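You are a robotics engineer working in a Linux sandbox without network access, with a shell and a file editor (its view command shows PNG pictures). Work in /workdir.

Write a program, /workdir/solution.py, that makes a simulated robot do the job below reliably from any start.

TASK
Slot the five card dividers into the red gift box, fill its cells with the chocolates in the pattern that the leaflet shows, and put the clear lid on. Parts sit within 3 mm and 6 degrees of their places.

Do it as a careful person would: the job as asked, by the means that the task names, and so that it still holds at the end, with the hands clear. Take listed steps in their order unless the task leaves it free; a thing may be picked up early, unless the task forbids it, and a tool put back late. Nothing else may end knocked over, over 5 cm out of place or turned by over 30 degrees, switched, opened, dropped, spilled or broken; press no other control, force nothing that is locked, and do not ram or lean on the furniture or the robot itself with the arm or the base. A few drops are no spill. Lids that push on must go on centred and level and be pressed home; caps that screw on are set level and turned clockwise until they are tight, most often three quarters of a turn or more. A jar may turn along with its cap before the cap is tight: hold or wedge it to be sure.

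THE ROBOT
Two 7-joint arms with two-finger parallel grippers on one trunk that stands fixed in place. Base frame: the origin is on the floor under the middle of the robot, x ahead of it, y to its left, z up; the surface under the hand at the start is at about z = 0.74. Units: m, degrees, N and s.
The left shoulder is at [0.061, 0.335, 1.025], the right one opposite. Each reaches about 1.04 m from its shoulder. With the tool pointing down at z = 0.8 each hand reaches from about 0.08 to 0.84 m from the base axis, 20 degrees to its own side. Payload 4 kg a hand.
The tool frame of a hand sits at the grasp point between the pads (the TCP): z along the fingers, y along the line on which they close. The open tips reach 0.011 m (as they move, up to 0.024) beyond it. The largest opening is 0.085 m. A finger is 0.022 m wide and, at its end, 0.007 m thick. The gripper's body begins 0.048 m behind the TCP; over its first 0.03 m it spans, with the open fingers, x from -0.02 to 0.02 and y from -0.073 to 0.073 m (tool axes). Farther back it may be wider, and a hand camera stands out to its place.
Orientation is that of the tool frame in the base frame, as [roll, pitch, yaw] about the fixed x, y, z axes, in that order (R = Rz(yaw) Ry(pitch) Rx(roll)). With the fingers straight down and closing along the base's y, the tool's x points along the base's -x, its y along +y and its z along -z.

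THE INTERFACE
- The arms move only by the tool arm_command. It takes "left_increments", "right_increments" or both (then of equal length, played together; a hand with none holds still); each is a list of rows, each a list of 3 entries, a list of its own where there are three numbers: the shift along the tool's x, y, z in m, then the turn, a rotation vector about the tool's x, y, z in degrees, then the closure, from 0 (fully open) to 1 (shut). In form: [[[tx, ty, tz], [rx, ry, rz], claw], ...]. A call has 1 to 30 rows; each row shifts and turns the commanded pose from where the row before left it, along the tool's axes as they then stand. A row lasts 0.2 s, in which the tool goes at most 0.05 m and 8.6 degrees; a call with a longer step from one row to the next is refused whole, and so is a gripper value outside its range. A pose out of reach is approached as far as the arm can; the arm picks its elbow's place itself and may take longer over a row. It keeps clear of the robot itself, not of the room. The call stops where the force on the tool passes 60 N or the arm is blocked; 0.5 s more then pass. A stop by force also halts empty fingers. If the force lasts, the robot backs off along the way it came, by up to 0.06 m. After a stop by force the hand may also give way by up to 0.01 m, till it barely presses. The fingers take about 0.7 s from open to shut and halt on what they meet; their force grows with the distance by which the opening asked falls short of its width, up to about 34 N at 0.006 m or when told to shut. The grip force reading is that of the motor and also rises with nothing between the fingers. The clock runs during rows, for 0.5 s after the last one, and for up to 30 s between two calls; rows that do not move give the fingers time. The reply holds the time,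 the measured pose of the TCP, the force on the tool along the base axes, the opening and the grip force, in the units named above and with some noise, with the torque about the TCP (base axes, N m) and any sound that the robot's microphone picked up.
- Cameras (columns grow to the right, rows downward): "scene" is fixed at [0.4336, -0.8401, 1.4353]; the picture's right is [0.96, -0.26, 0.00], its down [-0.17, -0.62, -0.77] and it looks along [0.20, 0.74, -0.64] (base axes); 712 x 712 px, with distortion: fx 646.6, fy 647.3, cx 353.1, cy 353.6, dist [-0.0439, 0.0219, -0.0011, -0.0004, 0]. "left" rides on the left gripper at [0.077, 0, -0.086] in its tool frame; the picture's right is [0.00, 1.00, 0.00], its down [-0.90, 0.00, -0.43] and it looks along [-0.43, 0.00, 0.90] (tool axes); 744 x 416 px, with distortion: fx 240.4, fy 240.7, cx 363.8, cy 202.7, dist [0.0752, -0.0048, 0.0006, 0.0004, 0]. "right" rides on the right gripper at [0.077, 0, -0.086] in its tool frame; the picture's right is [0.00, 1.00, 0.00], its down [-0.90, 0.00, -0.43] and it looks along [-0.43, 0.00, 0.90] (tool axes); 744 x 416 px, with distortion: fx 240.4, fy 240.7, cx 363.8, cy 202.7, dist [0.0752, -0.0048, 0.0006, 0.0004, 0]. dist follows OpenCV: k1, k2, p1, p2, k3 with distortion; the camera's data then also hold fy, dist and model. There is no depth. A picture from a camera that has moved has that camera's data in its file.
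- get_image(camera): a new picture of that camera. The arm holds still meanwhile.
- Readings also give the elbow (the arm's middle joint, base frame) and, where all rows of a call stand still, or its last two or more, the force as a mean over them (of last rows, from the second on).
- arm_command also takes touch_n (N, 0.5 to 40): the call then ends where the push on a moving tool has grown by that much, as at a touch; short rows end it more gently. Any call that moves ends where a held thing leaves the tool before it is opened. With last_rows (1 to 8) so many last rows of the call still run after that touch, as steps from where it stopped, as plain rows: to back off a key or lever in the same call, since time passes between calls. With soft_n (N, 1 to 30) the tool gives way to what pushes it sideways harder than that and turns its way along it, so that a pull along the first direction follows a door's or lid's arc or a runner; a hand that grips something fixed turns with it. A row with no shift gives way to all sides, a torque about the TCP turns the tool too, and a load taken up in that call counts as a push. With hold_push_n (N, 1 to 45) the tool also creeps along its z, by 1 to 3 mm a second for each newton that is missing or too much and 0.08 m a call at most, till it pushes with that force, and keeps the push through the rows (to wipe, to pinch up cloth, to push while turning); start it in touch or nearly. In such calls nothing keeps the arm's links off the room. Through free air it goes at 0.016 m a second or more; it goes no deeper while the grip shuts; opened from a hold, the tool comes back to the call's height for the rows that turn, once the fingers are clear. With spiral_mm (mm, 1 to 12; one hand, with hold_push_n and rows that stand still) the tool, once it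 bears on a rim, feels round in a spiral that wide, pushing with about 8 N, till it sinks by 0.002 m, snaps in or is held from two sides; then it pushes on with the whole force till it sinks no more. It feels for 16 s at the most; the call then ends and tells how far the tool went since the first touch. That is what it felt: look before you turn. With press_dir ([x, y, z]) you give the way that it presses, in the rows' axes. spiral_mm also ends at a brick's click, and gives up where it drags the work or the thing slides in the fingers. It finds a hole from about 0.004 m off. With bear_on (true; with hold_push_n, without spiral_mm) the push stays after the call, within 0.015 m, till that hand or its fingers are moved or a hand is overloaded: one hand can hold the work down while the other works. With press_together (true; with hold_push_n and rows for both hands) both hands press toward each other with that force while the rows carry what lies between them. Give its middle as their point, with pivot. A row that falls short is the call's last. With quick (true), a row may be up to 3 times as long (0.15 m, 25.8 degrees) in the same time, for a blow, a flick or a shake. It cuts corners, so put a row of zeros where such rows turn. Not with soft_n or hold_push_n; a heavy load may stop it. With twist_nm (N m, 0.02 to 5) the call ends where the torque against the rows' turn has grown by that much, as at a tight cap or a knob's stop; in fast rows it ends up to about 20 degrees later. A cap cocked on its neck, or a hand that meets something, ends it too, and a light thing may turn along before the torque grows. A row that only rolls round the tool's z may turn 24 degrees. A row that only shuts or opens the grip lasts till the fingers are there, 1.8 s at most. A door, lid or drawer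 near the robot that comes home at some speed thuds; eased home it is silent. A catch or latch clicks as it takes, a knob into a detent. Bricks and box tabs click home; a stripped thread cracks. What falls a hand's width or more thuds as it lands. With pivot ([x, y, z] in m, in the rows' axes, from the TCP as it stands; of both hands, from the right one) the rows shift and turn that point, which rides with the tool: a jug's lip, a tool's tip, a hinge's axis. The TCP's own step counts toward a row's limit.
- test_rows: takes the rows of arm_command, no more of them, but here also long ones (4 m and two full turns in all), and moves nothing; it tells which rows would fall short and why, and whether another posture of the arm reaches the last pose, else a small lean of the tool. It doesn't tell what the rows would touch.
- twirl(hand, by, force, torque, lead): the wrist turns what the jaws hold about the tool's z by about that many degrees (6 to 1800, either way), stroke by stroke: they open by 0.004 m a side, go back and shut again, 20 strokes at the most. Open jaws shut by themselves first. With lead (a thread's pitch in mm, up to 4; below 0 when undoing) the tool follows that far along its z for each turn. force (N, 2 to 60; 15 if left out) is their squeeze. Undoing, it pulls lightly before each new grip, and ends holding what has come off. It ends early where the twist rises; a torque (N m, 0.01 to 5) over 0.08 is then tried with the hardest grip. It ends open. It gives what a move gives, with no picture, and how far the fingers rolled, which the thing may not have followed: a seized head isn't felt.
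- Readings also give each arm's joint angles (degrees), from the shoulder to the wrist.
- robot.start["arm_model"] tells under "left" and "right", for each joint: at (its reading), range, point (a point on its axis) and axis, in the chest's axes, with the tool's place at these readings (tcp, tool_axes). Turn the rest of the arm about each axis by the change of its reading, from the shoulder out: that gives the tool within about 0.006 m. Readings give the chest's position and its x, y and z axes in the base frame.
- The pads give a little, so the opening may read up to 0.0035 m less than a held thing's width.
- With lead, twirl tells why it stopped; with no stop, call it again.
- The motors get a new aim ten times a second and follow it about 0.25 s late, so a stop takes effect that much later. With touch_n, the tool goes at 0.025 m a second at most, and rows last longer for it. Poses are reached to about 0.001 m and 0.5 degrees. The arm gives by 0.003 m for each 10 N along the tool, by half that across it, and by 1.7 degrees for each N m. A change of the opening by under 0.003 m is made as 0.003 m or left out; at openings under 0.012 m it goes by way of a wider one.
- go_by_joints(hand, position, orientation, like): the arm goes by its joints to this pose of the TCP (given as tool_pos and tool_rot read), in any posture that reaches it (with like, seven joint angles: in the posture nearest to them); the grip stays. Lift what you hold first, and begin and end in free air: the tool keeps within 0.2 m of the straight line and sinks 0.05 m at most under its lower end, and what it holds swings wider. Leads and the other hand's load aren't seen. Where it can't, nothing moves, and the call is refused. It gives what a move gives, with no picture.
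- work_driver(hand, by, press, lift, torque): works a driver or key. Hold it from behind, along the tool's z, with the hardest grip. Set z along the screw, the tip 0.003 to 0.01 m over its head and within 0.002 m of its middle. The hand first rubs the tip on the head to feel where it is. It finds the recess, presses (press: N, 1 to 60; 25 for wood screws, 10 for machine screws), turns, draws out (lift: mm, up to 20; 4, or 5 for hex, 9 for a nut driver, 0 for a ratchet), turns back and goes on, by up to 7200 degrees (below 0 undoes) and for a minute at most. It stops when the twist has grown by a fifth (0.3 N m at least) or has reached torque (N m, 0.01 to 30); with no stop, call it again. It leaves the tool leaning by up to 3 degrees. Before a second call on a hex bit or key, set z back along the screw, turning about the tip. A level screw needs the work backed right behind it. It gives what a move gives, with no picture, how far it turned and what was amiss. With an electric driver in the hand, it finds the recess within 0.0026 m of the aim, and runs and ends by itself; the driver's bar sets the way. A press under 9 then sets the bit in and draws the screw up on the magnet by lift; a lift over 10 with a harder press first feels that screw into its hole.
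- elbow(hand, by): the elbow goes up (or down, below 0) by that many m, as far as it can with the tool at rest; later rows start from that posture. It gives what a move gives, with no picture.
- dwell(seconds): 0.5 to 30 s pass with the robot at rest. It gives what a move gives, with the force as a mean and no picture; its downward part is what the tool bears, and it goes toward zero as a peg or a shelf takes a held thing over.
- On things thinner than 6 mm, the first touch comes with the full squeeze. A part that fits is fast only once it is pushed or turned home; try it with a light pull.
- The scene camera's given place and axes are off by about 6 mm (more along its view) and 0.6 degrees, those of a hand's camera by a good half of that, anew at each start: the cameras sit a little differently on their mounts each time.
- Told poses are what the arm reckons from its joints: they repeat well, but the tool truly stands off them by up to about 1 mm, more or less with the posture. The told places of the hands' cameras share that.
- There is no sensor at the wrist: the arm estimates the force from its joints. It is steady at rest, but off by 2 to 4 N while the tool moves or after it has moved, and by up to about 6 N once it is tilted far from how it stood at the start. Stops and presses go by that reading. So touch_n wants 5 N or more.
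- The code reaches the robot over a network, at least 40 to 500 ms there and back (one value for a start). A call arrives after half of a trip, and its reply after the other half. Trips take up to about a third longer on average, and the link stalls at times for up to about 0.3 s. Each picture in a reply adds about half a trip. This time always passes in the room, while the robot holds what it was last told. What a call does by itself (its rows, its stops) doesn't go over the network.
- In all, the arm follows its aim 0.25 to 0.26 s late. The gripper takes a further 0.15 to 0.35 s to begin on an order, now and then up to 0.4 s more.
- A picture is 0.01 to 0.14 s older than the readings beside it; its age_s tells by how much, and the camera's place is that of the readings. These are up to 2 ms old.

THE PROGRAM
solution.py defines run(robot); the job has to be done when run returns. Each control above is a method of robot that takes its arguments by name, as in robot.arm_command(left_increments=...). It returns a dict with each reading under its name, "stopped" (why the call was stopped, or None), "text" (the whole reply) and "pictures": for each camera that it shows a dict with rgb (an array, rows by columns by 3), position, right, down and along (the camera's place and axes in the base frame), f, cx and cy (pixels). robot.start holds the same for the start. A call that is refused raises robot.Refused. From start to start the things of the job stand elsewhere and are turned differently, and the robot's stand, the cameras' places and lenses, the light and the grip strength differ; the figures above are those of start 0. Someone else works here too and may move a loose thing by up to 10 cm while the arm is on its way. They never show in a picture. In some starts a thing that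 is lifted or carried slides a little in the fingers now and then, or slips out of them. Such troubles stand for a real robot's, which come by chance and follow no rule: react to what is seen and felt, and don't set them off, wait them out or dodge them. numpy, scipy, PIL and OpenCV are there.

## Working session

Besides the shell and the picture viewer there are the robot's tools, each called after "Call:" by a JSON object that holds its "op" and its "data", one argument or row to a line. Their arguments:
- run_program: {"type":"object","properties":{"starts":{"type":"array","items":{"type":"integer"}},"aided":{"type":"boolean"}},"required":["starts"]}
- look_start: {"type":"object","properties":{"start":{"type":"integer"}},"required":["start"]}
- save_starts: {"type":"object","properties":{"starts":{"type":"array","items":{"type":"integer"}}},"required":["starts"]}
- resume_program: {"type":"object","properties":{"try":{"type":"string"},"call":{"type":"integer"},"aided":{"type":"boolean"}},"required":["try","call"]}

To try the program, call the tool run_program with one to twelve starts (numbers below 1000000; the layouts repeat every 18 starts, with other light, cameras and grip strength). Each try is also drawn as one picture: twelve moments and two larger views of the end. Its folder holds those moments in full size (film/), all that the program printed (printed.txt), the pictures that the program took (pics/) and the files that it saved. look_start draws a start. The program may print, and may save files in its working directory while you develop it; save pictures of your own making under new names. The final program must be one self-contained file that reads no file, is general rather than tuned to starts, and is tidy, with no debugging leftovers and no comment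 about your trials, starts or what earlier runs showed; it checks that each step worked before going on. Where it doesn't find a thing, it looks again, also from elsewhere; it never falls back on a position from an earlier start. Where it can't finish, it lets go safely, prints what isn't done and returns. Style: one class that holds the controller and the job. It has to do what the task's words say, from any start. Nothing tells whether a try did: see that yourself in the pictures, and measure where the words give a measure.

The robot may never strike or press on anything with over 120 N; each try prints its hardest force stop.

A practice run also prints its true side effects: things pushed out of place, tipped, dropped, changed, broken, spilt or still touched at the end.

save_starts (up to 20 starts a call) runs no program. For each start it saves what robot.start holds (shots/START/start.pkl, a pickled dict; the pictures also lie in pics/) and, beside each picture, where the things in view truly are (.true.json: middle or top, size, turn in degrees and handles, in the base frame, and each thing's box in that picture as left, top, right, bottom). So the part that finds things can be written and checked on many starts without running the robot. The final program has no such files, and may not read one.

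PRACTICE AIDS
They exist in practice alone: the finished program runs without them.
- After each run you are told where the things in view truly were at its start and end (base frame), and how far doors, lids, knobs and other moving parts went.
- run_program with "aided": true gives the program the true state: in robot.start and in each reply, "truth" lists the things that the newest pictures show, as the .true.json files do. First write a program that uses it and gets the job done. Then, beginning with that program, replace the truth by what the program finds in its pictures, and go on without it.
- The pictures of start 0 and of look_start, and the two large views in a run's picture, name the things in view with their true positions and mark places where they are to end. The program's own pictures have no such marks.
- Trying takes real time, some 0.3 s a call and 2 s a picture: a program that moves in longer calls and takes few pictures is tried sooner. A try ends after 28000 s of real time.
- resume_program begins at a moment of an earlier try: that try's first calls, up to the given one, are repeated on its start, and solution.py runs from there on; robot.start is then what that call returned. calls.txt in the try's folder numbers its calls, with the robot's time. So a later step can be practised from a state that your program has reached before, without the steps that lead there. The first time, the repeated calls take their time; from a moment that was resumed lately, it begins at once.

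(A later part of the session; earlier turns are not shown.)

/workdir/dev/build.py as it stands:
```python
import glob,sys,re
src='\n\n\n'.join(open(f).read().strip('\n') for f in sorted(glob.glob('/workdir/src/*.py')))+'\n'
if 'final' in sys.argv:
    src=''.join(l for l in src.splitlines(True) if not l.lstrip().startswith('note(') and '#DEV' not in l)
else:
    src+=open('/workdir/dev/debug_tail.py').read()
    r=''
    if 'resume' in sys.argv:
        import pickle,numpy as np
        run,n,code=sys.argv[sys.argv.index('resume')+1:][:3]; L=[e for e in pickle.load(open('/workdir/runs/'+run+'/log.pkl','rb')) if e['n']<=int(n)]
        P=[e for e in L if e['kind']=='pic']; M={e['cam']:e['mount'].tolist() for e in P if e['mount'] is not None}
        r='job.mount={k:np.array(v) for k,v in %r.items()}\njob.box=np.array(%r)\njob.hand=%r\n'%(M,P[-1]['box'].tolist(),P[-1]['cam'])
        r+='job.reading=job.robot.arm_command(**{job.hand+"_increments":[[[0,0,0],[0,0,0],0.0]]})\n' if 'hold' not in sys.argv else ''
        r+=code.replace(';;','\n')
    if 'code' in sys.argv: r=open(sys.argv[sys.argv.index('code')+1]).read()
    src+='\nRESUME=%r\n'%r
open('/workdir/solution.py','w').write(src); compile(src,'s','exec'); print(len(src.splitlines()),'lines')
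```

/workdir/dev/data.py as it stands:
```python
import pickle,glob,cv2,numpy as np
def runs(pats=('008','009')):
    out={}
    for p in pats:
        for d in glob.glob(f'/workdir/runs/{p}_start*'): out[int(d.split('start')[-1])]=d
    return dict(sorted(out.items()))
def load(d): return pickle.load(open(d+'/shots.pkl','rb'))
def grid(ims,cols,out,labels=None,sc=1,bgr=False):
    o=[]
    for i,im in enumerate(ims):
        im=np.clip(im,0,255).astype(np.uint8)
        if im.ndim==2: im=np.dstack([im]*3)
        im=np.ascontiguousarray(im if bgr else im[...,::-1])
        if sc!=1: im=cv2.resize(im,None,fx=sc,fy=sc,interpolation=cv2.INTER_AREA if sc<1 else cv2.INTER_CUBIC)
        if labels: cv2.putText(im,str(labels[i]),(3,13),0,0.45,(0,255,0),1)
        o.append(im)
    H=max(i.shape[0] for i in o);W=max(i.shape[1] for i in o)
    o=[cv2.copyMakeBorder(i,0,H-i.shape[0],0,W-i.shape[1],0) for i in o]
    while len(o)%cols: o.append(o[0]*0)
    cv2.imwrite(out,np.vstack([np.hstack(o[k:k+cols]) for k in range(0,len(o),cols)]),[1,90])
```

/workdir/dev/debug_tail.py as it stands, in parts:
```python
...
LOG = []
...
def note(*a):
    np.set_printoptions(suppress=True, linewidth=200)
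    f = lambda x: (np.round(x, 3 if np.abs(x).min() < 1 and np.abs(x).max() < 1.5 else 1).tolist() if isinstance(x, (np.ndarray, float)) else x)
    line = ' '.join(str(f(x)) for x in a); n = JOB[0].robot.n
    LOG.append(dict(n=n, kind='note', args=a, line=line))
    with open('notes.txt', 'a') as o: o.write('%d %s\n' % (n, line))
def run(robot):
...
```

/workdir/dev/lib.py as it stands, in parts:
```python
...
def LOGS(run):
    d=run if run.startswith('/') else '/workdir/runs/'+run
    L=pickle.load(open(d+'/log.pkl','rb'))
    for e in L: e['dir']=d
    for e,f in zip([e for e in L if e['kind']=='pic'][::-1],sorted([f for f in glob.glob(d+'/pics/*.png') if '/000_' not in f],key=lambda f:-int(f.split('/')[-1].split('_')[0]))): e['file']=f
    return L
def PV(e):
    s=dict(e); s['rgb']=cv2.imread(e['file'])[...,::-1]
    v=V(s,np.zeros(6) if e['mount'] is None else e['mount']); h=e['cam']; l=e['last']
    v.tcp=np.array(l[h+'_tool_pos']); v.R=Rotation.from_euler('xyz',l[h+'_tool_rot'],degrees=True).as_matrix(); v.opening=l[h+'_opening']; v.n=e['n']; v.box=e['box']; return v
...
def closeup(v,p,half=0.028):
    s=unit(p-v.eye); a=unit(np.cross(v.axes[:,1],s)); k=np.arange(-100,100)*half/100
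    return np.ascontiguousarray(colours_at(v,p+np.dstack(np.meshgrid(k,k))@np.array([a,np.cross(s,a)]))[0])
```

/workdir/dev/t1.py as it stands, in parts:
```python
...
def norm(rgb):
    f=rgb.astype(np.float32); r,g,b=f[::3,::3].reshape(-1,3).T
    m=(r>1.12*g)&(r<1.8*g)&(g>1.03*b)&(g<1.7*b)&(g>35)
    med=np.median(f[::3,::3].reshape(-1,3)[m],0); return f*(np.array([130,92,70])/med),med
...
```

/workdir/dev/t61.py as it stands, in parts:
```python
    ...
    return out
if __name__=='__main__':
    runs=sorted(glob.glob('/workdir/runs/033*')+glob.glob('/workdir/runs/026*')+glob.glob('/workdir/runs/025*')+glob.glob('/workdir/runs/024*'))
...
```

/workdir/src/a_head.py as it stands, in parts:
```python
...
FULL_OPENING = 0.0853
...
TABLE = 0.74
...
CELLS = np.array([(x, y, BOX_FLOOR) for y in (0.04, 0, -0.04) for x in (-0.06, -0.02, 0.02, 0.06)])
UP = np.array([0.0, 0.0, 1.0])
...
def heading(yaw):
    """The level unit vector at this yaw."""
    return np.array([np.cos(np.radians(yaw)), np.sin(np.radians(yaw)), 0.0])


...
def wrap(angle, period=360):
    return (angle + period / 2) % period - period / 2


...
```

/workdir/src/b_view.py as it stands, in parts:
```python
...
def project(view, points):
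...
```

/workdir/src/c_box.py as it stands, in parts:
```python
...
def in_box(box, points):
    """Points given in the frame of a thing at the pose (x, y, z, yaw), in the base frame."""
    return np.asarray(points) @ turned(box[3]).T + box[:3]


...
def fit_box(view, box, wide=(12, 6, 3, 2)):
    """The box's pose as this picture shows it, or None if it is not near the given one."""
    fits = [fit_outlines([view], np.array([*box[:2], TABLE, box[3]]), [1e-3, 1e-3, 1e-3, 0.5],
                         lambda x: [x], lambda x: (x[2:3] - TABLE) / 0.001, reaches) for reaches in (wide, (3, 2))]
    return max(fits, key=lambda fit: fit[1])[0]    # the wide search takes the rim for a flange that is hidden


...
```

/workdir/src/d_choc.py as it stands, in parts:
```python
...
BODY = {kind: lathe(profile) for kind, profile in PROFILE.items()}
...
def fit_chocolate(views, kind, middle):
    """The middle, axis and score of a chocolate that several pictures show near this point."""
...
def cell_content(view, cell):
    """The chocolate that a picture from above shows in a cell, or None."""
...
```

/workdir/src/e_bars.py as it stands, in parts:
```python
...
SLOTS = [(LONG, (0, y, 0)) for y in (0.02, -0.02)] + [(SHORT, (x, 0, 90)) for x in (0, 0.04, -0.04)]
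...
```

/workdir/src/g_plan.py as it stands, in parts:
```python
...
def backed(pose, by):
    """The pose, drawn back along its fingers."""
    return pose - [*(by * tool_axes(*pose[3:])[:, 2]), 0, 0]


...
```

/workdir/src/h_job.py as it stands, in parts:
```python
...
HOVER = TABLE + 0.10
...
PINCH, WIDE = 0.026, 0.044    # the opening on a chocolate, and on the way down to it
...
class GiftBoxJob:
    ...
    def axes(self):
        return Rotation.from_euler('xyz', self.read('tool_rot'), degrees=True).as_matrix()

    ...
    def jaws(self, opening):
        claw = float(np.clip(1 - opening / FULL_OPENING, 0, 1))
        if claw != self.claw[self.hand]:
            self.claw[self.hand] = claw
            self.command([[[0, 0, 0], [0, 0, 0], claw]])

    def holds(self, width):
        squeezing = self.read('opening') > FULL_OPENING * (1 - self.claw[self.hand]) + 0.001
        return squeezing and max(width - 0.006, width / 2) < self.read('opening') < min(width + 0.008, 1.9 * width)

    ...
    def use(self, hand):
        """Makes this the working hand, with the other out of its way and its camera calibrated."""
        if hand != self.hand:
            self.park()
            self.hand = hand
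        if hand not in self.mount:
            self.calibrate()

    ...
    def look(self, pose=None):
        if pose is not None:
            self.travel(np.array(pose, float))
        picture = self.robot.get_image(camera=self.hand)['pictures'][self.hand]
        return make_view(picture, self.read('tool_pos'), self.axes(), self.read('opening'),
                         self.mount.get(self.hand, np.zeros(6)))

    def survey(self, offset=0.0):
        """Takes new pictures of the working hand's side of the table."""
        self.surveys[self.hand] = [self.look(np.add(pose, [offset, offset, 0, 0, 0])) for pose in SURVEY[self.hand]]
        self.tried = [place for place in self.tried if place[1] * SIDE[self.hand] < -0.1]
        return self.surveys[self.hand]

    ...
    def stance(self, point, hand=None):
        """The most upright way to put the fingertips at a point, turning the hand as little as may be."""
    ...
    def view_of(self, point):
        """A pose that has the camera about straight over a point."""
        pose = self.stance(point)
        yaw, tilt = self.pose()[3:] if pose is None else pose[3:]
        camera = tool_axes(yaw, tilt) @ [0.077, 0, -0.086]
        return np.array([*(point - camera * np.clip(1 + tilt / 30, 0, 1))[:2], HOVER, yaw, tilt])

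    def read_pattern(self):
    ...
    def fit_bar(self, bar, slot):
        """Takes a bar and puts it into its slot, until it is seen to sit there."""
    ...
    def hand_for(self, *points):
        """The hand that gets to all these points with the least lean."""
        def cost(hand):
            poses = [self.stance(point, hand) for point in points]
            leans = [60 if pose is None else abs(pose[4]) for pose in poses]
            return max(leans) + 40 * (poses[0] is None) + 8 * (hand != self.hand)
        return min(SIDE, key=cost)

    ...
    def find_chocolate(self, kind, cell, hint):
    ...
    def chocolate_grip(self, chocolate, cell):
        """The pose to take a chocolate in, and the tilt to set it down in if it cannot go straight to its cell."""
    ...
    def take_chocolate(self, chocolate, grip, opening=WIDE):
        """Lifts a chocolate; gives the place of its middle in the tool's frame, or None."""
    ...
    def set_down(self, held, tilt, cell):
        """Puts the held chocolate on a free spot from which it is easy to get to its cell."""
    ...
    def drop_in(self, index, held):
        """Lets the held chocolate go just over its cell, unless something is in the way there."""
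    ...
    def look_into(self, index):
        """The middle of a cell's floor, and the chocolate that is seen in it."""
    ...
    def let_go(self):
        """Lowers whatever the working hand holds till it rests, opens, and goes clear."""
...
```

```bash
cd /workdir; cat > dev/x_flip.py <<'E'
K = {'dark': 'dark', 'pink': 'rasp', 'white': 'white', 'gold': 'gold'}
rng = np.random.default_rng(int(abs(job.robot.start['left_tool_pos'][0]) * 1e6))
def true_at(kind, point):
    T = [t for e in LOG[-12:] if e['kind'] == 'pic' for t in e['truth'] if K[kind] in t['name']]
    return min(T[::-1], key=lambda t: np.linalg.norm(np.array(t['centre']) - point)) if T else None
def study(kind, point, axis):
    pose = job.stance(point); job.jaws(FULL_OPENING)
    views = [job.look(job.view_of(point))]
    t = true_at(kind, point)
    if t is None: return None
    if np.linalg.norm((np.array(t['centre']) - point)[:2]) > 0.012:
        point = np.array(t['centre']); job.use(job.hand_for(point)); pose = job.stance(point); views = [job.look(job.view_of(point))]
    pose = backed(pose, HOVER - pose[2])
    views += [job.look(pose + [*(side * heading(pose[3] + 90)), 0, 0]) for side in (0.045, -0.045)]
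    t = true_at(kind, point)
    note('study', kind, np.array(t['centre']), t['tilt'], axis)
    return SimpleNamespace(kind=kind, middle=np.array(t['centre']), views=views, tilt=t['tilt'])
job.use('left')
for bar, slot in SLOTS:
    job.fit_bar(bar, slot)
job.read_pattern()
order = sorted(range(12), key=lambda i: list(BODY).index(job.leaflet.pattern[i]))
for n, index in enumerate(order):
    try:
        kind = job.leaflet.pattern[index]; cell = in_box(job.box, CELLS[index])
        if n in (3, 9): continue
        choc = job.find_chocolate(kind, cell, None); axis = choc.axis
        for f in range(1 + (n % 2 == 0)):
            choc.axis = heading(rng.uniform(0, 360)) if abs(axis[2]) > 0.8 else -axis
            grip, put = job.chocolate_grip(choc, cell)
            held = job.take_chocolate(choc, grip)
            if held is None: break
            before = job.axes(); spot = job.set_down(held, put, cell); axis = job.axes() @ before.T @ axis
            job.use(job.hand_for(spot, cell)); choc = study(kind, spot, axis)
            if choc is None: break
        if choc is None: continue
        if n % 2 == 0:
            job.survey(0.02); note('surveyed', kind, choc.middle, choc.tilt)
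        choc.axis = UP
        grip, put = job.chocolate_grip(choc, cell)
        held = job.take_chocolate(choc, grip)
        if held is None: continue
        job.drop_in(index, held)
        if job.holds(PINCH): job.set_down(held, grip[4], cell); continue
        c, content = job.look_into(index); t = true_at(kind, c)
        note('incell', kind, index, t and np.array(t['centre']), t and t['tilt'])
    except Exception as e:
        note('OOPS', traceback.format_exc()[-300:]); job.let_go()
for index in range(12):
    c, content = job.look_into(index); kind = job.leaflet.pattern[index]; t = true_at(kind, c)
    note('incell', kind, index, t and np.array(t['centre']), t and t['tilt'])
E
python dev/build.py code dev/x_flip.py
```

```text
1668 lines
```

Call:
{"op": "run_program", "data": {
  "starts": [129,134,126,139,133,123],
  "aided": true
}}

```text
start 129: the program ran to its end; ended at 945 s after 524 calls; force stops 0; side effects: none; picture: runs/035_start129/film.png
truly, at the start (base frame, m): red gift box middle [0.625, 0.086, 0.751], turned -91.0 degrees; long card divider middle [0.607, 0.351, 0.756], turned -93.0 degrees; long card divider middle [0.544, 0.354, 0.756], turned -93.0 degrees; short card divider middle [0.48, 0.358, 0.756], turned -93.0 degrees; short card divider middle [0.512, 0.356, 0.756], turned -93.0 degrees; short card divider middle [0.576, 0.352, 0.756], turned -93.0 degrees; dark chocolate middle [0.531, -0.323, 0.752], turned 61.0 degrees; dark chocolate middle [0.549, -0.11, 0.752], turned 143.0 degrees; dark chocolate middle [0.614, 0.209, 0.752], turned 6.0 degrees; dark chocolate middle [0.787, -0.159, 0.752], turned 14.0 degrees; raspberry chocolate middle [0.506, 0.062, 0.751], turned 128.0 degrees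; raspberry chocolate middle [0.578, -0.052, 0.763], turned 55.0 degrees; raspberry chocolate middle [0.746, -0.258, 0.763], turned 82.0 degrees; raspberry chocolate middle [0.534, -0.234, 0.751], turned 92.0 degrees; white truffle middle [0.807, -0.041, 0.752], turned -107.0 degrees; white truffle middle [0.713, -0.092, 0.764], turned -85.0 degrees
truly, at the end (base frame, m):

start 134: the program ran to its end; ended at 1249 s after 836 calls; force stops 0; side effects: none; picture: runs/035_start134/film.png
truly, at the start (base frame, m): red gift box middle [0.596, -0.077, 0.751], turned -86.0 degrees; long card divider middle [0.699, 0.245, 0.756], turned -66.0 degrees; long card divider middle [0.64, 0.219, 0.756], turned -66.0 degrees; short card divider middle [0.582, 0.193, 0.756], turned -66.0 degrees; short card divider middle [0.611, 0.206, 0.756], turned -66.0 degrees; short card divider middle [0.67, 0.232, 0.756], turned -66.0 degrees; dark chocolate middle [0.506, -0.391, 0.757], turned -149.0 degrees; dark chocolate middle [0.736, -0.42, 0.752], turned -72.0 degrees; dark chocolate middle [0.472, -0.124, 0.752], turned 51.0 degrees; dark chocolate middle [0.445, -0.39, 0.752], turned 104.0 degrees; raspberry chocolate middle [0.757, -0.357, 0.751], turned 10.0 degrees; raspberry chocolate middle [0.568, -0.466, 0.751], turned -83.0 degrees; raspberry chocolate middle [0.485, -0.212, 0.751], turned -159.0 degrees; raspberry chocolate middle [0.763, -0.119, 0.751], turned -141.0 degrees; white truffle middle [0.496, -0.442, 0.752], turned -64.0 degrees; white truffle middle [0.676, -0.283, 0.764], turned -37.0 degrees
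truly, at the end (base frame, m): red gift box middle [0.596, -0.077, 0.751], turned -86.0 degrees; long card divider middle [0.616, -0.075, 0.752], turned -86.0 degrees; long card divider middle [0.576, -0.078, 0.752], turned -86.0 degrees; short card divider middle [0.593, -0.036, 0.752], turned 4.0 degrees; short card divider middle [0.596, -0.076, 0.752], turned 4.0 degrees; short card divider middle [0.599, -0.116, 0.752], turned 4.0 degrees; dark chocolate middle [0.599, -0.095, 0.757], turned 130.0 degrees; dark chocolate middle [0.736, -0.42, 0.752], turned -72.0 degrees; dark chocolate middle [0.595, -0.057, 0.756], turned -146.0 degrees; dark chocolate middle [0.566, -0.144, 0.756], turned -177.0 degrees; raspberry chocolate middle [0.757, -0.357, 0.751], turned 10.0 degrees; raspberry chocolate middle [0.592, -0.016, 0.755], turned -26.0 degrees; raspberry chocolate middle [0.475, -0.218, 0.751], turned -24.0 degrees; raspberry chocolate middle [0.598, -0.134, 0.758], turned 44.0 degrees; white truffle middle [0.637, -0.094, 0.756], turned -106.0 degrees; white truffle middle [0.556, -0.059, 0.756], turned -123.0 degrees

start 126: the program ran to its end; ended at 1273 s after 948 calls; force stops 0; side effects: none; picture: runs/035_start126/film.png
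truly, at the start (base frame, m): red gift box middle [0.578, 0.036, 0.751], turned 180.0 degrees; long card divider middle [0.621, 0.327, 0.756], turned -98.0 degrees; long card divider middle [0.558, 0.336, 0.756], turned -98.0 degrees; short card divider middle [0.494, 0.344, 0.756], turned -98.0 degrees; short card divider middle [0.526, 0.34, 0.756], turned -98.0 degrees; short card divider middle [0.589, 0.331, 0.756], turned -98.0 degrees; dark chocolate middle [0.464, -0.36, 0.752], turned 159.0 degrees; dark chocolate middle [0.599, -0.319, 0.764], turned 15.0 degrees; dark chocolate middle [0.741, -0.057, 0.752], turned 70.0 degrees; dark chocolate middle [0.636, -0.22, 0.764], turned 30.0 degrees; raspberry chocolate middle [0.659, -0.368, 0.751], turned -161.0 degrees; raspberry chocolate middle [0.739, -0.319, 0.751], turned -47.0 degrees; raspberry chocolate middle [0.602, -0.398, 0.751], turned 58.0 degrees; raspberry chocolate middle [0.521, -0.313, 0.763], turned -77.0 degrees; white truffle middle [0.759, -0.172, 0.752], turned -136.0 degrees; white truffle middle [0.537, -0.409, 0.752], turned -176.0 degrees
truly, at the end (base frame, m): red gift box middle [0.579, 0.037, 0.751], turned 180.0 degrees; long card divider middle [0.579, 0.016, 0.752], turned -180.0 degrees; long card divider middle [0.58, 0.057, 0.752], turned 180.0 degrees; short card divider middle [0.539, 0.036, 0.752], turned -92.0 degrees; short card divider middle [0.62, 0.036, 0.752], turned -91.0 degrees; short card divider middle [0.58, 0.036, 0.752], turned -90.0 degrees; dark chocolate middle [0.517, 0.076, 0.757], turned 9.0 degrees; dark chocolate middle [0.561, 0.035, 0.757], turned -161.0 degrees; dark chocolate middle [0.599, 0.036, 0.756], turned -62.0 degrees; dark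 chocolate middle [0.636, -0.22, 0.764], turned 30.0 degrees; raspberry chocolate middle [0.521, 0.034, 0.757], turned 45.0 degrees; raspberry chocolate middle [0.64, 0.036, 0.755], turned 68.0 degrees; raspberry chocolate middle [0.602, -0.398, 0.751], turned 58.0 degrees; raspberry chocolate middle [0.56, 0.075, 0.755], turned 110.0 degrees; white truffle middle [0.598, 0.075, 0.756], turned 120.0 degrees; white truffle middle [0.554, 0.0, 0.757], turned -99.0 degrees

start 139: the program ran to its end; ended at 1095 s after 830 calls; force stops 0; side effects: none; picture: runs/035_start139/film.png
truly, at the start (base frame, m): red gift box middle [0.536, 0.089, 0.751], turned -109.0 degrees; long card divider middle [0.725, 0.319, 0.756], turned -72.0 degrees; long card divider middle [0.664, 0.3, 0.756], turned -72.0 degrees; short card divider middle [0.603, 0.281, 0.756], turned -72.0 degrees; short card divider middle [0.633, 0.29, 0.756], turned -72.0 degrees; short card divider middle [0.694, 0.31, 0.756], turned -72.0 degrees; dark chocolate middle [0.735, -0.093, 0.752], turned -72.0 degrees; dark chocolate middle [0.758, -0.195, 0.752], turned -122.0 degrees; dark chocolate middle [0.563, -0.141, 0.764], turned 79.0 degrees; dark chocolate middle [0.731, -0.249, 0.752], turned 38.0 degrees; raspberry chocolate middle [0.503, -0.212, 0.751], turned -97.0 degrees; raspberry chocolate middle [0.464, -0.067, 0.751], turned 176.0 degrees; raspberry chocolate middle [0.569, -0.06, 0.751], turned 140.0 degrees; raspberry chocolate middle [0.644, -0.293, 0.763], turned -117.0 degrees; white truffle middle [0.57, -0.382, 0.752], turned -152.0 degrees; white truffle middle [0.459, -0.283, 0.752], turned -60.0 degrees
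truly, at the end (base frame, m): red gift box middle [0.536, 0.088, 0.751], turned -109.0 degrees; long card divider middle [0.555, 0.081, 0.752], turned -109.0 degrees; long card divider middle [0.517, 0.094, 0.752], turned -109.0 degrees; short card divider middle [0.536, 0.087, 0.752], turned -20.0 degrees; short card divider middle [0.549, 0.126, 0.752], turned -20.0 degrees; short card divider middle [0.523, 0.049, 0.752], turned -20.0 degrees; dark chocolate middle [0.529, 0.068, 0.757], turned 43.0 degrees; dark chocolate middle [0.544, 0.105, 0.756], turned -131.0 degrees; dark chocolate middle [0.563, -0.141, 0.764], turned 79.0 degrees; dark chocolate middle [0.479, 0.045, 0.757], turned 53.0 degrees; raspberry chocolate middle [0.518, 0.028, 0.757], turned 24.0 degrees; raspberry chocolate middle [0.556, 0.144, 0.755], turned -12.0 degrees; raspberry chocolate middle [0.569, -0.06, 0.751], turned 140.0 degrees; raspberry chocolate middle [0.644, -0.293, 0.763], turned -117.0 degrees; white truffle middle [0.565, 0.055, 0.756], turned -100.0 degrees; white truffle middle [0.503, 0.12, 0.756], turned -51.0 degrees

start 133: the program ran to its end; ended at 1095 s after 839 calls; force stops 0; side effects: none; picture: runs/035_start133/film.png
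truly, at the start (base frame, m): red gift box middle [0.593, 0.019, 0.751], turned 169.0 degrees; long card divider middle [0.706, 0.334, 0.756], turned -77.0 degrees; long card divider middle [0.644, 0.319, 0.756], turned -77.0 degrees; short card divider middle [0.581, 0.305, 0.756], turned -77.0 degrees; short card divider middle [0.613, 0.312, 0.756], turned -77.0 degrees; short card divider middle [0.675, 0.326, 0.756], turned -77.0 degrees; dark chocolate middle [0.765, -0.11, 0.752], turned -2.0 degrees; dark chocolate middle [0.497, -0.161, 0.752], turned -6.0 degrees; dark chocolate middle [0.605, 0.154, 0.752], turned -12.0 degrees; dark chocolate middle [0.664, -0.155, 0.764], turned -179.0 degrees; raspberry chocolate middle [0.464, -0.286, 0.751], turned 114.0 degrees; raspberry chocolate middle [0.561, -0.242, 0.763], turned -83.0 degrees; raspberry chocolate middle [0.76, -0.299, 0.751], turned 166.0 degrees; raspberry chocolate middle [0.511, -0.375, 0.751], turned -58.0 degrees; white truffle middle [0.668, -0.325, 0.764], turned 167.0 degrees; white truffle middle [0.752, -0.163, 0.752], turned 105.0 degrees
truly, at the end (base frame, m): red gift box middle [0.593, 0.019, 0.751], turned 168.0 degrees; long card divider middle [0.598, 0.039, 0.752], turned -12.0 degrees; long card divider middle [0.589, -0.001, 0.752], turned -12.0 degrees; short card divider middle [0.554, 0.028, 0.752], turned -103.0 degrees; short card divider middle [0.593, 0.019, 0.752], turned -103.0 degrees; short card divider middle [0.633, 0.011, 0.752], turned -103.0 degrees; dark chocolate middle [0.612, 0.017, 0.756], turned 33.0 degrees; dark chocolate middle [0.645, -0.03, 0.756], turned 119.0 degrees; dark chocolate middle [0.575, 0.024, 0.756], turned -83.0 degrees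; dark chocolate middle [0.664, -0.155, 0.764], turned -179.0 degrees; raspberry chocolate middle [0.654, 0.004, 0.757], turned -143.0 degrees; raspberry chocolate middle [0.605, -0.023, 0.755], turned -121.0 degrees; raspberry chocolate middle [0.76, -0.299, 0.751], turned 166.0 degrees; raspberry chocolate middle [0.534, 0.034, 0.755], turned -72.0 degrees; white truffle middle [0.622, 0.054, 0.758], turned 167.0 degrees; white truffle middle [0.565, -0.015, 0.756], turned -64.0 degrees

start 123: the program ran to its end; ended at 1038 s after 727 calls; force stops 0; side effects: none; picture: runs/035_start123/film.png
truly, at the start (base frame, m): red gift box middle [0.485, 0.173, 0.751], turned -1.0 degrees; long card divider middle [0.633, 0.414, 0.756], turned -59.0 degrees; long card divider middle [0.578, 0.382, 0.756], turned -59.0 degrees; short card divider middle [0.524, 0.349, 0.756], turned -59.0 degrees; short card divider middle [0.551, 0.365, 0.756], turned -59.0 degrees; short card divider middle [0.606, 0.398, 0.756], turned -59.0 degrees; dark chocolate middle [0.76, -0.105, 0.752], turned -37.0 degrees; dark chocolate middle [0.475, -0.022, 0.752], turned 177.0 degrees; dark chocolate middle [0.556, -0.012, 0.752], turned -58.0 degrees; dark chocolate middle [0.502, -0.101, 0.752], turned -175.0 degrees; raspberry chocolate middle [0.648, -0.01, 0.751], turned -14.0 degrees; raspberry chocolate middle [0.49, -0.143, 0.751], turned -171.0 degrees; raspberry chocolate middle [0.501, -0.329, 0.751], turned -22.0 degrees; raspberry chocolate middle [0.463, -0.212, 0.751], turned 136.0 degrees; white truffle middle [0.694, -0.098, 0.764], turned -23.0 degrees; white truffle middle [0.693, -0.295, 0.764], turned -139.0 degrees
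truly, at the end (base frame, m):
```

```bash
cd /workdir/dev; grep -h -A3 "OOPS\|FAILED" ../runs/035*/notes.txt | grep -i "error" | sort | uniq -c; grep -H STOPPED ../runs/035*/notes.txt | cut -c9-150 | head; cat > mk_pset.py <<'E'
"""Crops round chocolates with their true attitude: examined on the table (pset) and in cells (qset)."""
from lib import *
import multiprocessing as mp
K={'dark':'dark','pink':'rasp','white':'white','gold':'gold'}
def crop(v,c,half=80):
    u=np.int32(project(v,c)); x0,y0=max(u[0]-half,0),max(u[1]-half,0)
    w=SimpleNamespace(**vars(v)); w.rgb=v.rgb[y0:u[1]+half,x0:u[0]+half].astype(np.float16); w.clear=v.clear[y0:u[1]+half,x0:u[0]+half].astype(np.uint8); w.centre=v.centre-[x0,y0]; w.truth=None; return w
def one(run):
    P=[];ps=[];qs=[];seen={};name=run[14:].replace('_start','/')
    L=LOGS(run)
    for i,e in enumerate(L):
        if e['kind']=='pic': P.append(e)
        if e['kind']!='note': continue
        a=e['args']
        if a[0] in('examine','study') and P[-1]['truth'] is not None and len({p['tag'] for p in P[-3:]})==1:
            T=[t for p in P[-3:] for t in p['truth'] if K[a[1]] in t['name'] and np.linalg.norm(np.array(t['centre'])[:2]-a[2][:2])<0.025]
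            t=T[-1] if T else None
            if t is None and any(len(p['truth'])>=16 for p in P[-1:]) and a[1] in('gold','white'): continue
            key=(a[1],None if t is None else t['tilt']//30); seen[key]=seen.get(key,0)+1
            if seen[key]>4 or e['n']>1300: continue
            try: ps.append(dict(id='%s %d'%(name,e['n']),kind=a[1],start=np.array([*a[2][:2],0.757]),c=t and np.array(t['centre']),tilt=t and t['tilt'],axis=a[4] if a[0]=='study' else None,box=P[-1]['box'],views=[crop(PV(p),a[2]) for p in P[-3:]]))
            except Exception as x: print(x)
        if a[0] in('cell','incell') and P[-1]['truth'] is not None and e['n']<1300:
            idx=a[1] if a[0]=='cell' else a[2]; v=PV(P[-1]); b=fit_box(v,v.box)
            if b is None: continue
            b[3]=v.box[3]+wrap(b[3]-v.box[3],180); cell=in_box(b,CELLS[idx]); full=len(P[-1]['truth'])>=16
            T=[t for t in P[-1]['truth'] if any(k in t['name'] for k in K.values()) and np.linalg.norm(np.array(t['centre'])[:2]-cell[:2])<0.02]
            t=T[0] if T else None; kind=t and [k for k in K if K[k] in t['name']][0]
            if t is None and full: continue
            key=('c',kind,t and t['tilt']//30); seen[key]=seen.get(key,0)+1
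            if seen[key]>(5 if t is None else 4): continue
            qs.append(dict(id='%s %d'%(name,e['n']),kind=kind,cell=cell,yaw=b[3],c=t and np.array(t['centre']),tilt=t and t['tilt'],view=crop(v,cell)))
    return ps,qs
if __name__=='__main__':
    runs=sorted(sum([glob.glob('/workdir/runs/'+r+'*') for r in sys.argv[1:]],[]))
    with mp.Pool(2) as Pl: R=Pl.map(one,runs,1)
    ps=sum([r[0] for r in R],[]); qs=sum([r[1] for r in R],[])
    pickle.dump((ps,qs),open('/workdir/v/pset.pkl','wb'))
    from collections import Counter
    f=lambda s:(s['kind'],None if s['tilt'] is None else 0 if s['tilt']<15 else 45 if s['tilt']<60 else 90 if s['tilt']<135 else 180)
    print(sorted(Counter(map(f,ps)).items(),key=str)); print(sorted(Counter(map(f,qs)).items(),key=str))
E
python mk_pset.py 033 034 035
```

```text
      2 AttributeError: 'types.SimpleNamespace' object has no attribute 'tilt'
035_start123/notes.txt:399 STOPPED stopped in row 2 (right hand): the held thing left the tool; the commanded pose is now the measured one
035_start123/notes.txt:612 STOPPED stopped in row 10 (right hand): the held thing left the tool; the commanded pose is now the measured one
035_start126/notes.txt:125 STOPPED stopped in row 3 (left hand): the held thing left the tool; the commanded pose is now the measured one
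035_start126/notes.txt:222 STOPPED stopped in row 4 (right hand): the held thing left the tool; the commanded pose is now the measured one
035_start129/notes.txt:284 STOPPED stopped in row 4 (right hand): the held thing left the tool; the commanded pose is now the measured one
035_start129/notes.txt:313 STOPPED stopped in row 2 (right hand): the held thing left the tool; the commanded pose is now the measured one
[(('dark', 0), 84), (('dark', 180), 8), (('dark', 45), 4), (('dark', 90), 19), (('dark', None), 44), (('gold', 0), 4), (('gold', None), 4), (('pink', 0), 81), (('pink', 180), 12), (('pink', 45), 1), (('pink', 90), 14), (('pink', None), 26), (('white', 0), 43), (('white', 180), 5), (('white', 90), 11), (('white', None), 4)]
[(('dark', 0), 76), (('dark', 180), 14), (('dark', 90), 16), (('gold', 0), 4), (('pink', 0), 68), (('pink', 180), 12), (('pink', 90), 9), (('white', 0), 64), (('white', 180), 10), (('white', 90), 6), ((None, None), 10)]
```

```bash
cd /workdir/dev; cat > plib.py <<'E'
from lib import *
ps,qs=pickle.load(open('/workdir/v/pset.pkl','rb'))
for v in [v for s in ps for v in s['views']]+[s['view'] for s in qs]: v.rgb=v.rgb.astype(np.float32); v.clear=v.clear.astype(np.float32)
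E
python - <<'E'
from plib import *
ims=[];lab=[]
for s in [s for s in ps if s['kind']=='white' and (s['tilt'] or 0)>135][:4]:
    for v in s['views']: ims.append(closeup(v,s['c'])); lab.append('%s t%d'%(s['id'][4:],s['tilt']))
for kind,lo,hi,n in (('white',135,181,8),('white',30,135,4),('dark',135,181,12),('pink',135,181,6),('dark',30,135,6)):
    for s in [s for s in qs if s['kind']==kind and lo<s['tilt']<hi][:n]:
        c=cell_content(s['view'],s['cell']); ims.append(closeup(s['view'],s['cell']+UP*0.012)); lab.append('t%d %s'%(s['tilt'],c and c.kind+' '+str(c.upright)))
grid(ims,12,'/workdir/v/a.jpg',lab,0.65)
E
```

```text
(no output)
```

View /workdir/v/a.jpg

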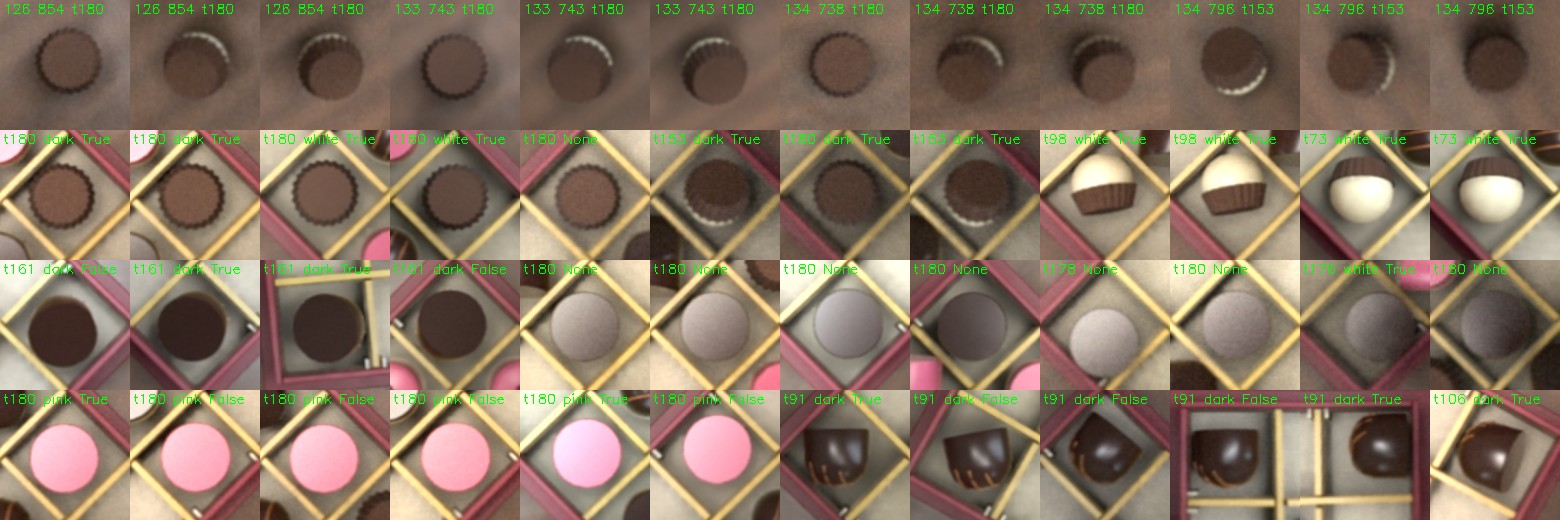

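```bash
cd /workdir; cat > dev/x_gold.py <<'E'
rng = np.random.default_rng(int(abs(job.robot.start['left_tool_pos'][0]) * 1e6))
def study(point, axis):
    pose = job.stance(point); job.jaws(FULL_OPENING)
    views = [job.look(job.view_of(point))]
    pose = backed(pose, HOVER - pose[2])
    views += [job.look(pose + [*(side * heading(pose[3] + 90)), 0, 0]) for side in (0.045, -0.045)]
    c = fit_chocolate(views, 'gold', point); c.views = views
    if c.score < 0.4: c.middle = point
    c.middle[2] = TABLE + 0.0125
    note('gstudy', 'gold', c.middle, axis, c.axis, c.score)
    return c
job.use('left')
for bar, slot in SLOTS:
    job.fit_bar(bar, slot)
job.read_pattern()
for n, index in enumerate((3, 8)):
    try:
        cell = in_box(job.box, CELLS[index])
        choc = job.find_chocolate('gold', cell, None); axis = choc.axis
        for f in range(2 - n):
            choc.axis = heading(rng.uniform(0, 360)) if abs(axis[2]) > 0.8 else -axis
            grip, put = job.chocolate_grip(choc, cell)
            held = job.take_chocolate(choc, grip)
            before = job.axes(); spot = job.set_down(held, put, cell); axis = job.axes() @ before.T @ axis
            job.use(job.hand_for(spot, cell)); choc = study(spot, axis)
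        if n == 0:
            job.survey(0.02); note('surveyed', 'gold', choc.middle, 180)
        choc.axis = UP
        grip, put = job.chocolate_grip(choc, cell)
        held = job.take_chocolate(choc, grip)
        job.drop_in(index, held)
        c, content = job.look_into(index); note('gcell', 'gold', index, axis)
        p = job.pose(); job.look(p + [0.03, 0, 0, 0, 0]); note('gcell', 'gold', index, axis)
    except Exception as e:
        note('OOPS', traceback.format_exc()[-300:]); job.let_go()
for index in (0, 5, 7, 10):
    c, content = job.look_into(index); note('gcell', None, index, UP)
E
python dev/build.py code dev/x_gold.py
```

```text
1668 lines
```

Call:
{"op": "run_program", "data": {
  "starts": [129,134,121,139,133,132],
  "aided": true
}}

```text
start 129: the program ran to its end; ended at 512 s after 299 calls; force stops 0; side effects: none; picture: runs/036_start129/film.png
truly, at the start (base frame, m): red gift box middle [0.625, 0.086, 0.751], turned -91.0 degrees; long card divider middle [0.607, 0.351, 0.756], turned -93.0 degrees; long card divider middle [0.544, 0.354, 0.756], turned -93.0 degrees; short card divider middle [0.48, 0.358, 0.756], turned -93.0 degrees; short card divider middle [0.512, 0.356, 0.756], turned -93.0 degrees; short card divider middle [0.576, 0.352, 0.756], turned -93.0 degrees; dark chocolate middle [0.531, -0.323, 0.752], turned 61.0 degrees; dark chocolate middle [0.549, -0.11, 0.752], turned 143.0 degrees; dark chocolate middle [0.614, 0.209, 0.752], turned 6.0 degrees; dark chocolate middle [0.787, -0.159, 0.752], turned 14.0 degrees; raspberry chocolate middle [0.506, 0.062, 0.751], turned 128.0 degrees; raspberry chocolate middle [0.578, -0.052, 0.763], turned 55.0 degrees; raspberry chocolate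 middle [0.746, -0.258, 0.763], turned 82.0 degrees; raspberry chocolate middle [0.534, -0.234, 0.751], turned 92.0 degrees; white truffle middle [0.807, -0.041, 0.752], turned -107.0 degrees; white truffle middle [0.713, -0.092, 0.764], turned -85.0 degrees
truly, at the end (base frame, m): red gift box middle [0.626, 0.086, 0.751], turned -91.0 degrees; long card divider middle [0.606, 0.086, 0.752], turned -91.0 degrees; long card divider middle [0.646, 0.086, 0.752], turned -91.0 degrees; short card divider middle [0.626, 0.045, 0.752], turned -179.0 degrees; short card divider middle [0.627, 0.126, 0.752], turned 179.0 degrees; short card divider middle [0.626, 0.086, 0.752], turned 179.0 degrees; dark chocolate middle [0.549, -0.11, 0.752], turned 143.0 degrees; dark chocolate middle [0.614, 0.209, 0.752], turned 6.0 degrees; dark chocolate middle [0.787, -0.159, 0.752], turned 14.0 degrees; raspberry chocolate middle [0.506, 0.062, 0.751], turned 128.0 degrees; raspberry chocolate middle [0.578, -0.052, 0.763], turned 55.0 degrees; raspberry chocolate middle [0.746, -0.258, 0.763], turned 82.0 degrees; raspberry chocolate middle [0.534, -0.234, 0.751], turned 92.0 degrees; white truffle middle [0.807, -0.041, 0.752], turned -107.0 degrees; white truffle middle [0.713, -0.092, 0.764], turned -85.0 degrees; gold praline middle [0.666, 0.027, 0.758], turned 129.0 degrees

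start 134: the program ran to its end; ended at 455 s after 315 calls; force stops 0; side effects: none; picture: runs/036_start134/film.png
truly, at the start (base frame, m): red gift box middle [0.596, -0.077, 0.751], turned -86.0 degrees; long card divider middle [0.699, 0.245, 0.756], turned -66.0 degrees; long card divider middle [0.64, 0.219, 0.756], turned -66.0 degrees; short card divider middle [0.582, 0.193, 0.756], turned -66.0 degrees; short card divider middle [0.611, 0.206, 0.756], turned -66.0 degrees; short card divider middle [0.67, 0.232, 0.756], turned -66.0 degrees; dark chocolate middle [0.506, -0.391, 0.757], turned -149.0 degrees; dark chocolate middle [0.736, -0.42, 0.752], turned -72.0 degrees; dark chocolate middle [0.472, -0.124, 0.752], turned 51.0 degrees; dark chocolate middle [0.445, -0.39, 0.752], turned 104.0 degrees; raspberry chocolate middle [0.757, -0.357, 0.751], turned 10.0 degrees; raspberry chocolate middle [0.568, -0.466, 0.751], turned -83.0 degrees; raspberry chocolate middle [0.485, -0.212, 0.751], turned -159.0 degrees; raspberry chocolate middle [0.763, -0.119, 0.751], turned -141.0 degrees; white truffle middle [0.496, -0.442, 0.752], turned -64.0 degrees; white truffle middle [0.676, -0.283, 0.764], turned -37.0 degrees
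truly, at the end (base frame, m): red gift box middle [0.597, -0.077, 0.751], turned -86.0 degrees; long card divider middle [0.617, -0.075, 0.752], turned -86.0 degrees; long card divider middle [0.577, -0.078, 0.752], turned -86.0 degrees; short card divider middle [0.597, -0.077, 0.752], turned 6.0 degrees; short card divider middle [0.594, -0.036, 0.752], turned 5.0 degrees; short card divider middle [0.6, -0.116, 0.752], turned 5.0 degrees; dark chocolate middle [0.506, -0.391, 0.757], turned -149.0 degrees; dark chocolate middle [0.736, -0.42, 0.752], turned -72.0 degrees; dark chocolate middle [0.472, -0.124, 0.752], turned 51.0 degrees; dark chocolate middle [0.445, -0.39, 0.752], turned 104.0 degrees; raspberry chocolate middle [0.757, -0.357, 0.751], turned 10.0 degrees; raspberry chocolate middle [0.568, -0.466, 0.751], turned -83.0 degrees; raspberry chocolate middle [0.485, -0.212, 0.751], turned -159.0 degrees; white truffle middle [0.496, -0.442, 0.752], turned -64.0 degrees; white truffle middle [0.676, -0.283, 0.764], turned -37.0 degrees; gold praline middle [0.643, -0.134, 0.758], turned 0.0 degrees

start 121: the program ran to its end; ended at 402 s after 296 calls; force stops 0; side effects: none; picture: runs/036_start121/film.png
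truly, at the start (base frame, m): red gift box middle [0.536, 0.089, 0.751], turned -109.0 degrees; long card divider middle [0.725, 0.319, 0.756], turned -72.0 degrees; long card divider middle [0.664, 0.3, 0.756], turned -72.0 degrees; short card divider middle [0.603, 0.281, 0.756], turned -72.0 degrees; short card divider middle [0.633, 0.29, 0.756], turned -72.0 degrees; short card divider middle [0.694, 0.31, 0.756], turned -72.0 degrees; dark chocolate middle [0.735, -0.093, 0.752], turned -72.0 degrees; dark chocolate middle [0.758, -0.195, 0.752], turned -122.0 degrees; dark chocolate middle [0.563, -0.141, 0.764], turned 79.0 degrees; dark chocolate middle [0.731, -0.249, 0.752], turned 38.0 degrees; raspberry chocolate middle [0.503, -0.212, 0.751], turned -97.0 degrees; raspberry chocolate middle [0.464, -0.067, 0.751], turned 176.0 degrees; raspberry chocolate middle [0.569, -0.06, 0.751], turned 140.0 degrees; raspberry chocolate middle [0.644, -0.293, 0.763], turned -117.0 degrees; white truffle middle [0.57, -0.382, 0.752], turned -152.0 degrees; white truffle middle [0.459, -0.283, 0.752], turned -60.0 degrees
truly, at the end (base frame, m): red gift box middle [0.537, 0.088, 0.751], turned -109.0 degrees; long card divider middle [0.556, 0.082, 0.752], turned -109.0 degrees; long card divider middle [0.518, 0.095, 0.752], turned -109.0 degrees; short card divider middle [0.537, 0.089, 0.752], turned -19.0 degrees; short card divider middle [0.55, 0.126, 0.752], turned -19.0 degrees; short card divider middle [0.524, 0.051, 0.752], turned -19.0 degrees; dark chocolate middle [0.735, -0.093, 0.752], turned -72.0 degrees; dark chocolate middle [0.758, -0.195, 0.752], turned -122.0 degrees; dark chocolate middle [0.563, -0.141, 0.764], turned 79.0 degrees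; dark chocolate middle [0.731, -0.249, 0.752], turned 38.0 degrees; raspberry chocolate middle [0.503, -0.212, 0.751], turned -97.0 degrees; raspberry chocolate middle [0.464, -0.067, 0.751], turned 176.0 degrees; raspberry chocolate middle [0.569, -0.06, 0.751], turned 140.0 degrees; raspberry chocolate middle [0.644, -0.293, 0.763], turned -117.0 degrees; white truffle middle [0.57, -0.382, 0.752], turned -152.0 degrees; white truffle middle [0.459, -0.283, 0.752], turned -60.0 degrees

start 139: the program ran to its end; ended at 400 s after 297 calls; force stops 0; side effects: none; picture: runs/036_start139/film.png
truly, at the start (base frame, m): red gift box middle [0.536, 0.089, 0.751], turned -109.0 degrees; long card divider middle [0.725, 0.319, 0.756], turned -72.0 degrees; long card divider middle [0.664, 0.3, 0.756], turned -72.0 degrees; short card divider middle [0.603, 0.281, 0.756], turned -72.0 degrees; short card divider middle [0.633, 0.29, 0.756], turned -72.0 degrees; short card divider middle [0.694, 0.31, 0.756], turned -72.0 degrees; dark chocolate middle [0.735, -0.093, 0.752], turned -72.0 degrees; dark chocolate middle [0.758, -0.195, 0.752], turned -122.0 degrees; dark chocolate middle [0.563, -0.141, 0.764], turned 79.0 degrees; dark chocolate middle [0.731, -0.249, 0.752], turned 38.0 degrees; raspberry chocolate middle [0.503, -0.212, 0.751], turned -97.0 degrees; raspberry chocolate middle [0.464, -0.067, 0.751], turned 176.0 degrees; raspberry chocolate middle [0.569, -0.06, 0.751], turned 140.0 degrees; raspberry chocolate middle [0.644, -0.293, 0.763], turned -117.0 degrees; white truffle middle [0.57, -0.382, 0.752], turned -152.0 degrees; white truffle middle [0.459, -0.283, 0.752], turned -60.0 degrees
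truly, at the end (base frame, m): red gift box middle [0.537, 0.088, 0.751], turned -109.0 degrees; long card divider middle [0.556, 0.082, 0.752], turned -109.0 degrees; long card divider middle [0.517, 0.094, 0.752], turned -109.0 degrees; short card divider middle [0.536, 0.088, 0.752], turned -19.0 degrees; short card divider middle [0.55, 0.126, 0.752], turned -17.0 degrees; short card divider middle [0.523, 0.05, 0.752], turned -18.0 degrees; dark chocolate middle [0.735, -0.093, 0.752], turned -72.0 degrees; dark chocolate middle [0.758, -0.195, 0.752], turned -122.0 degrees; dark chocolate middle [0.563, -0.141, 0.764], turned 79.0 degrees; dark chocolate middle [0.731, -0.249, 0.752], turned 38.0 degrees; raspberry chocolate middle [0.503, -0.212, 0.751], turned -97.0 degrees; raspberry chocolate middle [0.464, -0.067, 0.751], turned 176.0 degrees; raspberry chocolate middle [0.569, -0.06, 0.751], turned 140.0 degrees; raspberry chocolate middle [0.644, -0.293, 0.763], turned -117.0 degrees; white truffle middle [0.57, -0.382, 0.752], turned -152.0 degrees; white truffle middle [0.459, -0.283, 0.752], turned -60.0 degrees

start 133: the program ran to its end; ended at 385 s after 305 calls; force stops 0; side effects: none; picture: runs/036_start133/film.png
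truly, at the start (base frame, m): red gift box middle [0.593, 0.019, 0.751], turned 169.0 degrees; long card divider middle [0.706, 0.334, 0.756], turned -77.0 degrees; long card divider middle [0.644, 0.319, 0.756], turned -77.0 degrees; short card divider middle [0.581, 0.305, 0.756], turned -77.0 degrees; short card divider middle [0.613, 0.312, 0.756], turned -77.0 degrees; short card divider middle [0.675, 0.326, 0.756], turned -77.0 degrees; dark chocolate middle [0.765, -0.11, 0.752], turned -2.0 degrees; dark chocolate middle [0.497, -0.161, 0.752], turned -6.0 degrees; dark chocolate middle [0.605, 0.154, 0.752], turned -12.0 degrees; dark chocolate middle [0.664, -0.155, 0.764], turned -179.0 degrees; raspberry chocolate middle [0.464, -0.286, 0.751], turned 114.0 degrees; raspberry chocolate middle [0.561, -0.242, 0.763], turned -83.0 degrees; raspberry chocolate middle [0.76, -0.299, 0.751], turned 166.0 degrees; raspberry chocolate middle [0.511, -0.375, 0.751], turned -58.0 degrees; white truffle middle [0.668, -0.325, 0.764], turned 167.0 degrees; white truffle middle [0.752, -0.163, 0.752], turned 105.0 degrees
truly, at the end (base frame, m): red gift box middle [0.594, 0.019, 0.751], turned 169.0 degrees; long card divider middle [0.598, 0.039, 0.752], turned -11.0 degrees; long card divider middle [0.59, 0.0, 0.752], turned -11.0 degrees; short card divider middle [0.594, 0.02, 0.752], turned -102.0 degrees; short card divider middle [0.555, 0.027, 0.752], turned -102.0 degrees; short card divider middle [0.634, 0.012, 0.752], turned -101.0 degrees; dark chocolate middle [0.765, -0.11, 0.752], turned -2.0 degrees; dark chocolate middle [0.497, -0.161, 0.752], turned -6.0 degrees; dark chocolate middle [0.605, 0.154, 0.752], turned -12.0 degrees; dark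 chocolate middle [0.664, -0.155, 0.764], turned -179.0 degrees; raspberry chocolate middle [0.464, -0.286, 0.751], turned 114.0 degrees; raspberry chocolate middle [0.561, -0.242, 0.763], turned -83.0 degrees; raspberry chocolate middle [0.76, -0.299, 0.751], turned 166.0 degrees; raspberry chocolate middle [0.511, -0.375, 0.751], turned -58.0 degrees; white truffle middle [0.668, -0.325, 0.764], turned 167.0 degrees; white truffle middle [0.752, -0.163, 0.752], turned 105.0 degrees

start 132: the program ran to its end; ended at 530 s after 388 calls; force stops 0; side effects: none; picture: runs/036_start132/film.png
truly, at the start (base frame, m): red gift box middle [0.448, 0.066, 0.751], turned -178.0 degrees; long card divider middle [0.59, 0.315, 0.756], turned -120.0 degrees; long card divider middle [0.535, 0.347, 0.756], turned -120.0 degrees; short card divider middle [0.48, 0.379, 0.756], turned -120.0 degrees; short card divider middle [0.507, 0.363, 0.756], turned -120.0 degrees; short card divider middle [0.563, 0.331, 0.756], turned -120.0 degrees; dark chocolate middle [0.686, 0.187, 0.752], turned -87.0 degrees; dark chocolate middle [0.759, -0.351, 0.752], turned 132.0 degrees; dark chocolate middle [0.817, -0.174, 0.752], turned 141.0 degrees; dark chocolate middle [0.819, -0.058, 0.752], turned 78.0 degrees; raspberry chocolate middle [0.837, -0.003, 0.751], turned 91.0 degrees; raspberry chocolate middle [0.758, -0.01, 0.751], turned 159.0 degrees; raspberry chocolate middle [0.504, -0.275, 0.751], turned 91.0 degrees; raspberry chocolate middle [0.501, -0.209, 0.751], turned 6.0 degrees; white truffle middle [0.739, 0.093, 0.752], turned -13.0 degrees; white truffle middle [0.706, -0.082, 0.764], turned -141.0 degrees
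truly, at the end (base frame, m): red gift box middle [0.448, 0.065, 0.751], turned -178.0 degrees; long card divider middle [0.447, 0.085, 0.752], turned -178.0 degrees; long card divider middle [0.448, 0.045, 0.752], turned -178.0 degrees; short card divider middle [0.407, 0.064, 0.752], turned -87.0 degrees; short card divider middle [0.488, 0.067, 0.752], turned 91.0 degrees; short card divider middle [0.448, 0.066, 0.752], turned -89.0 degrees; dark chocolate middle [0.686, 0.187, 0.752], turned -87.0 degrees; dark chocolate middle [0.759, -0.351, 0.752], turned 132.0 degrees; dark chocolate middle [0.817, -0.174, 0.752], turned 141.0 degrees; dark chocolate middle [0.819, -0.058, 0.752], turned 78.0 degrees; raspberry chocolate middle [0.837, -0.003, 0.751], turned 91.0 degrees; raspberry chocolate middle [0.758, -0.01, 0.751], turned 159.0 degrees; raspberry chocolate middle [0.504, -0.275, 0.751], turned 91.0 degrees; raspberry chocolate middle [0.501, -0.209, 0.751], turned 6.0 degrees; white truffle middle [0.739, 0.093, 0.752], turned -13.0 degrees; white truffle middle [0.706, -0.082, 0.764], turned -141.0 degrees
```

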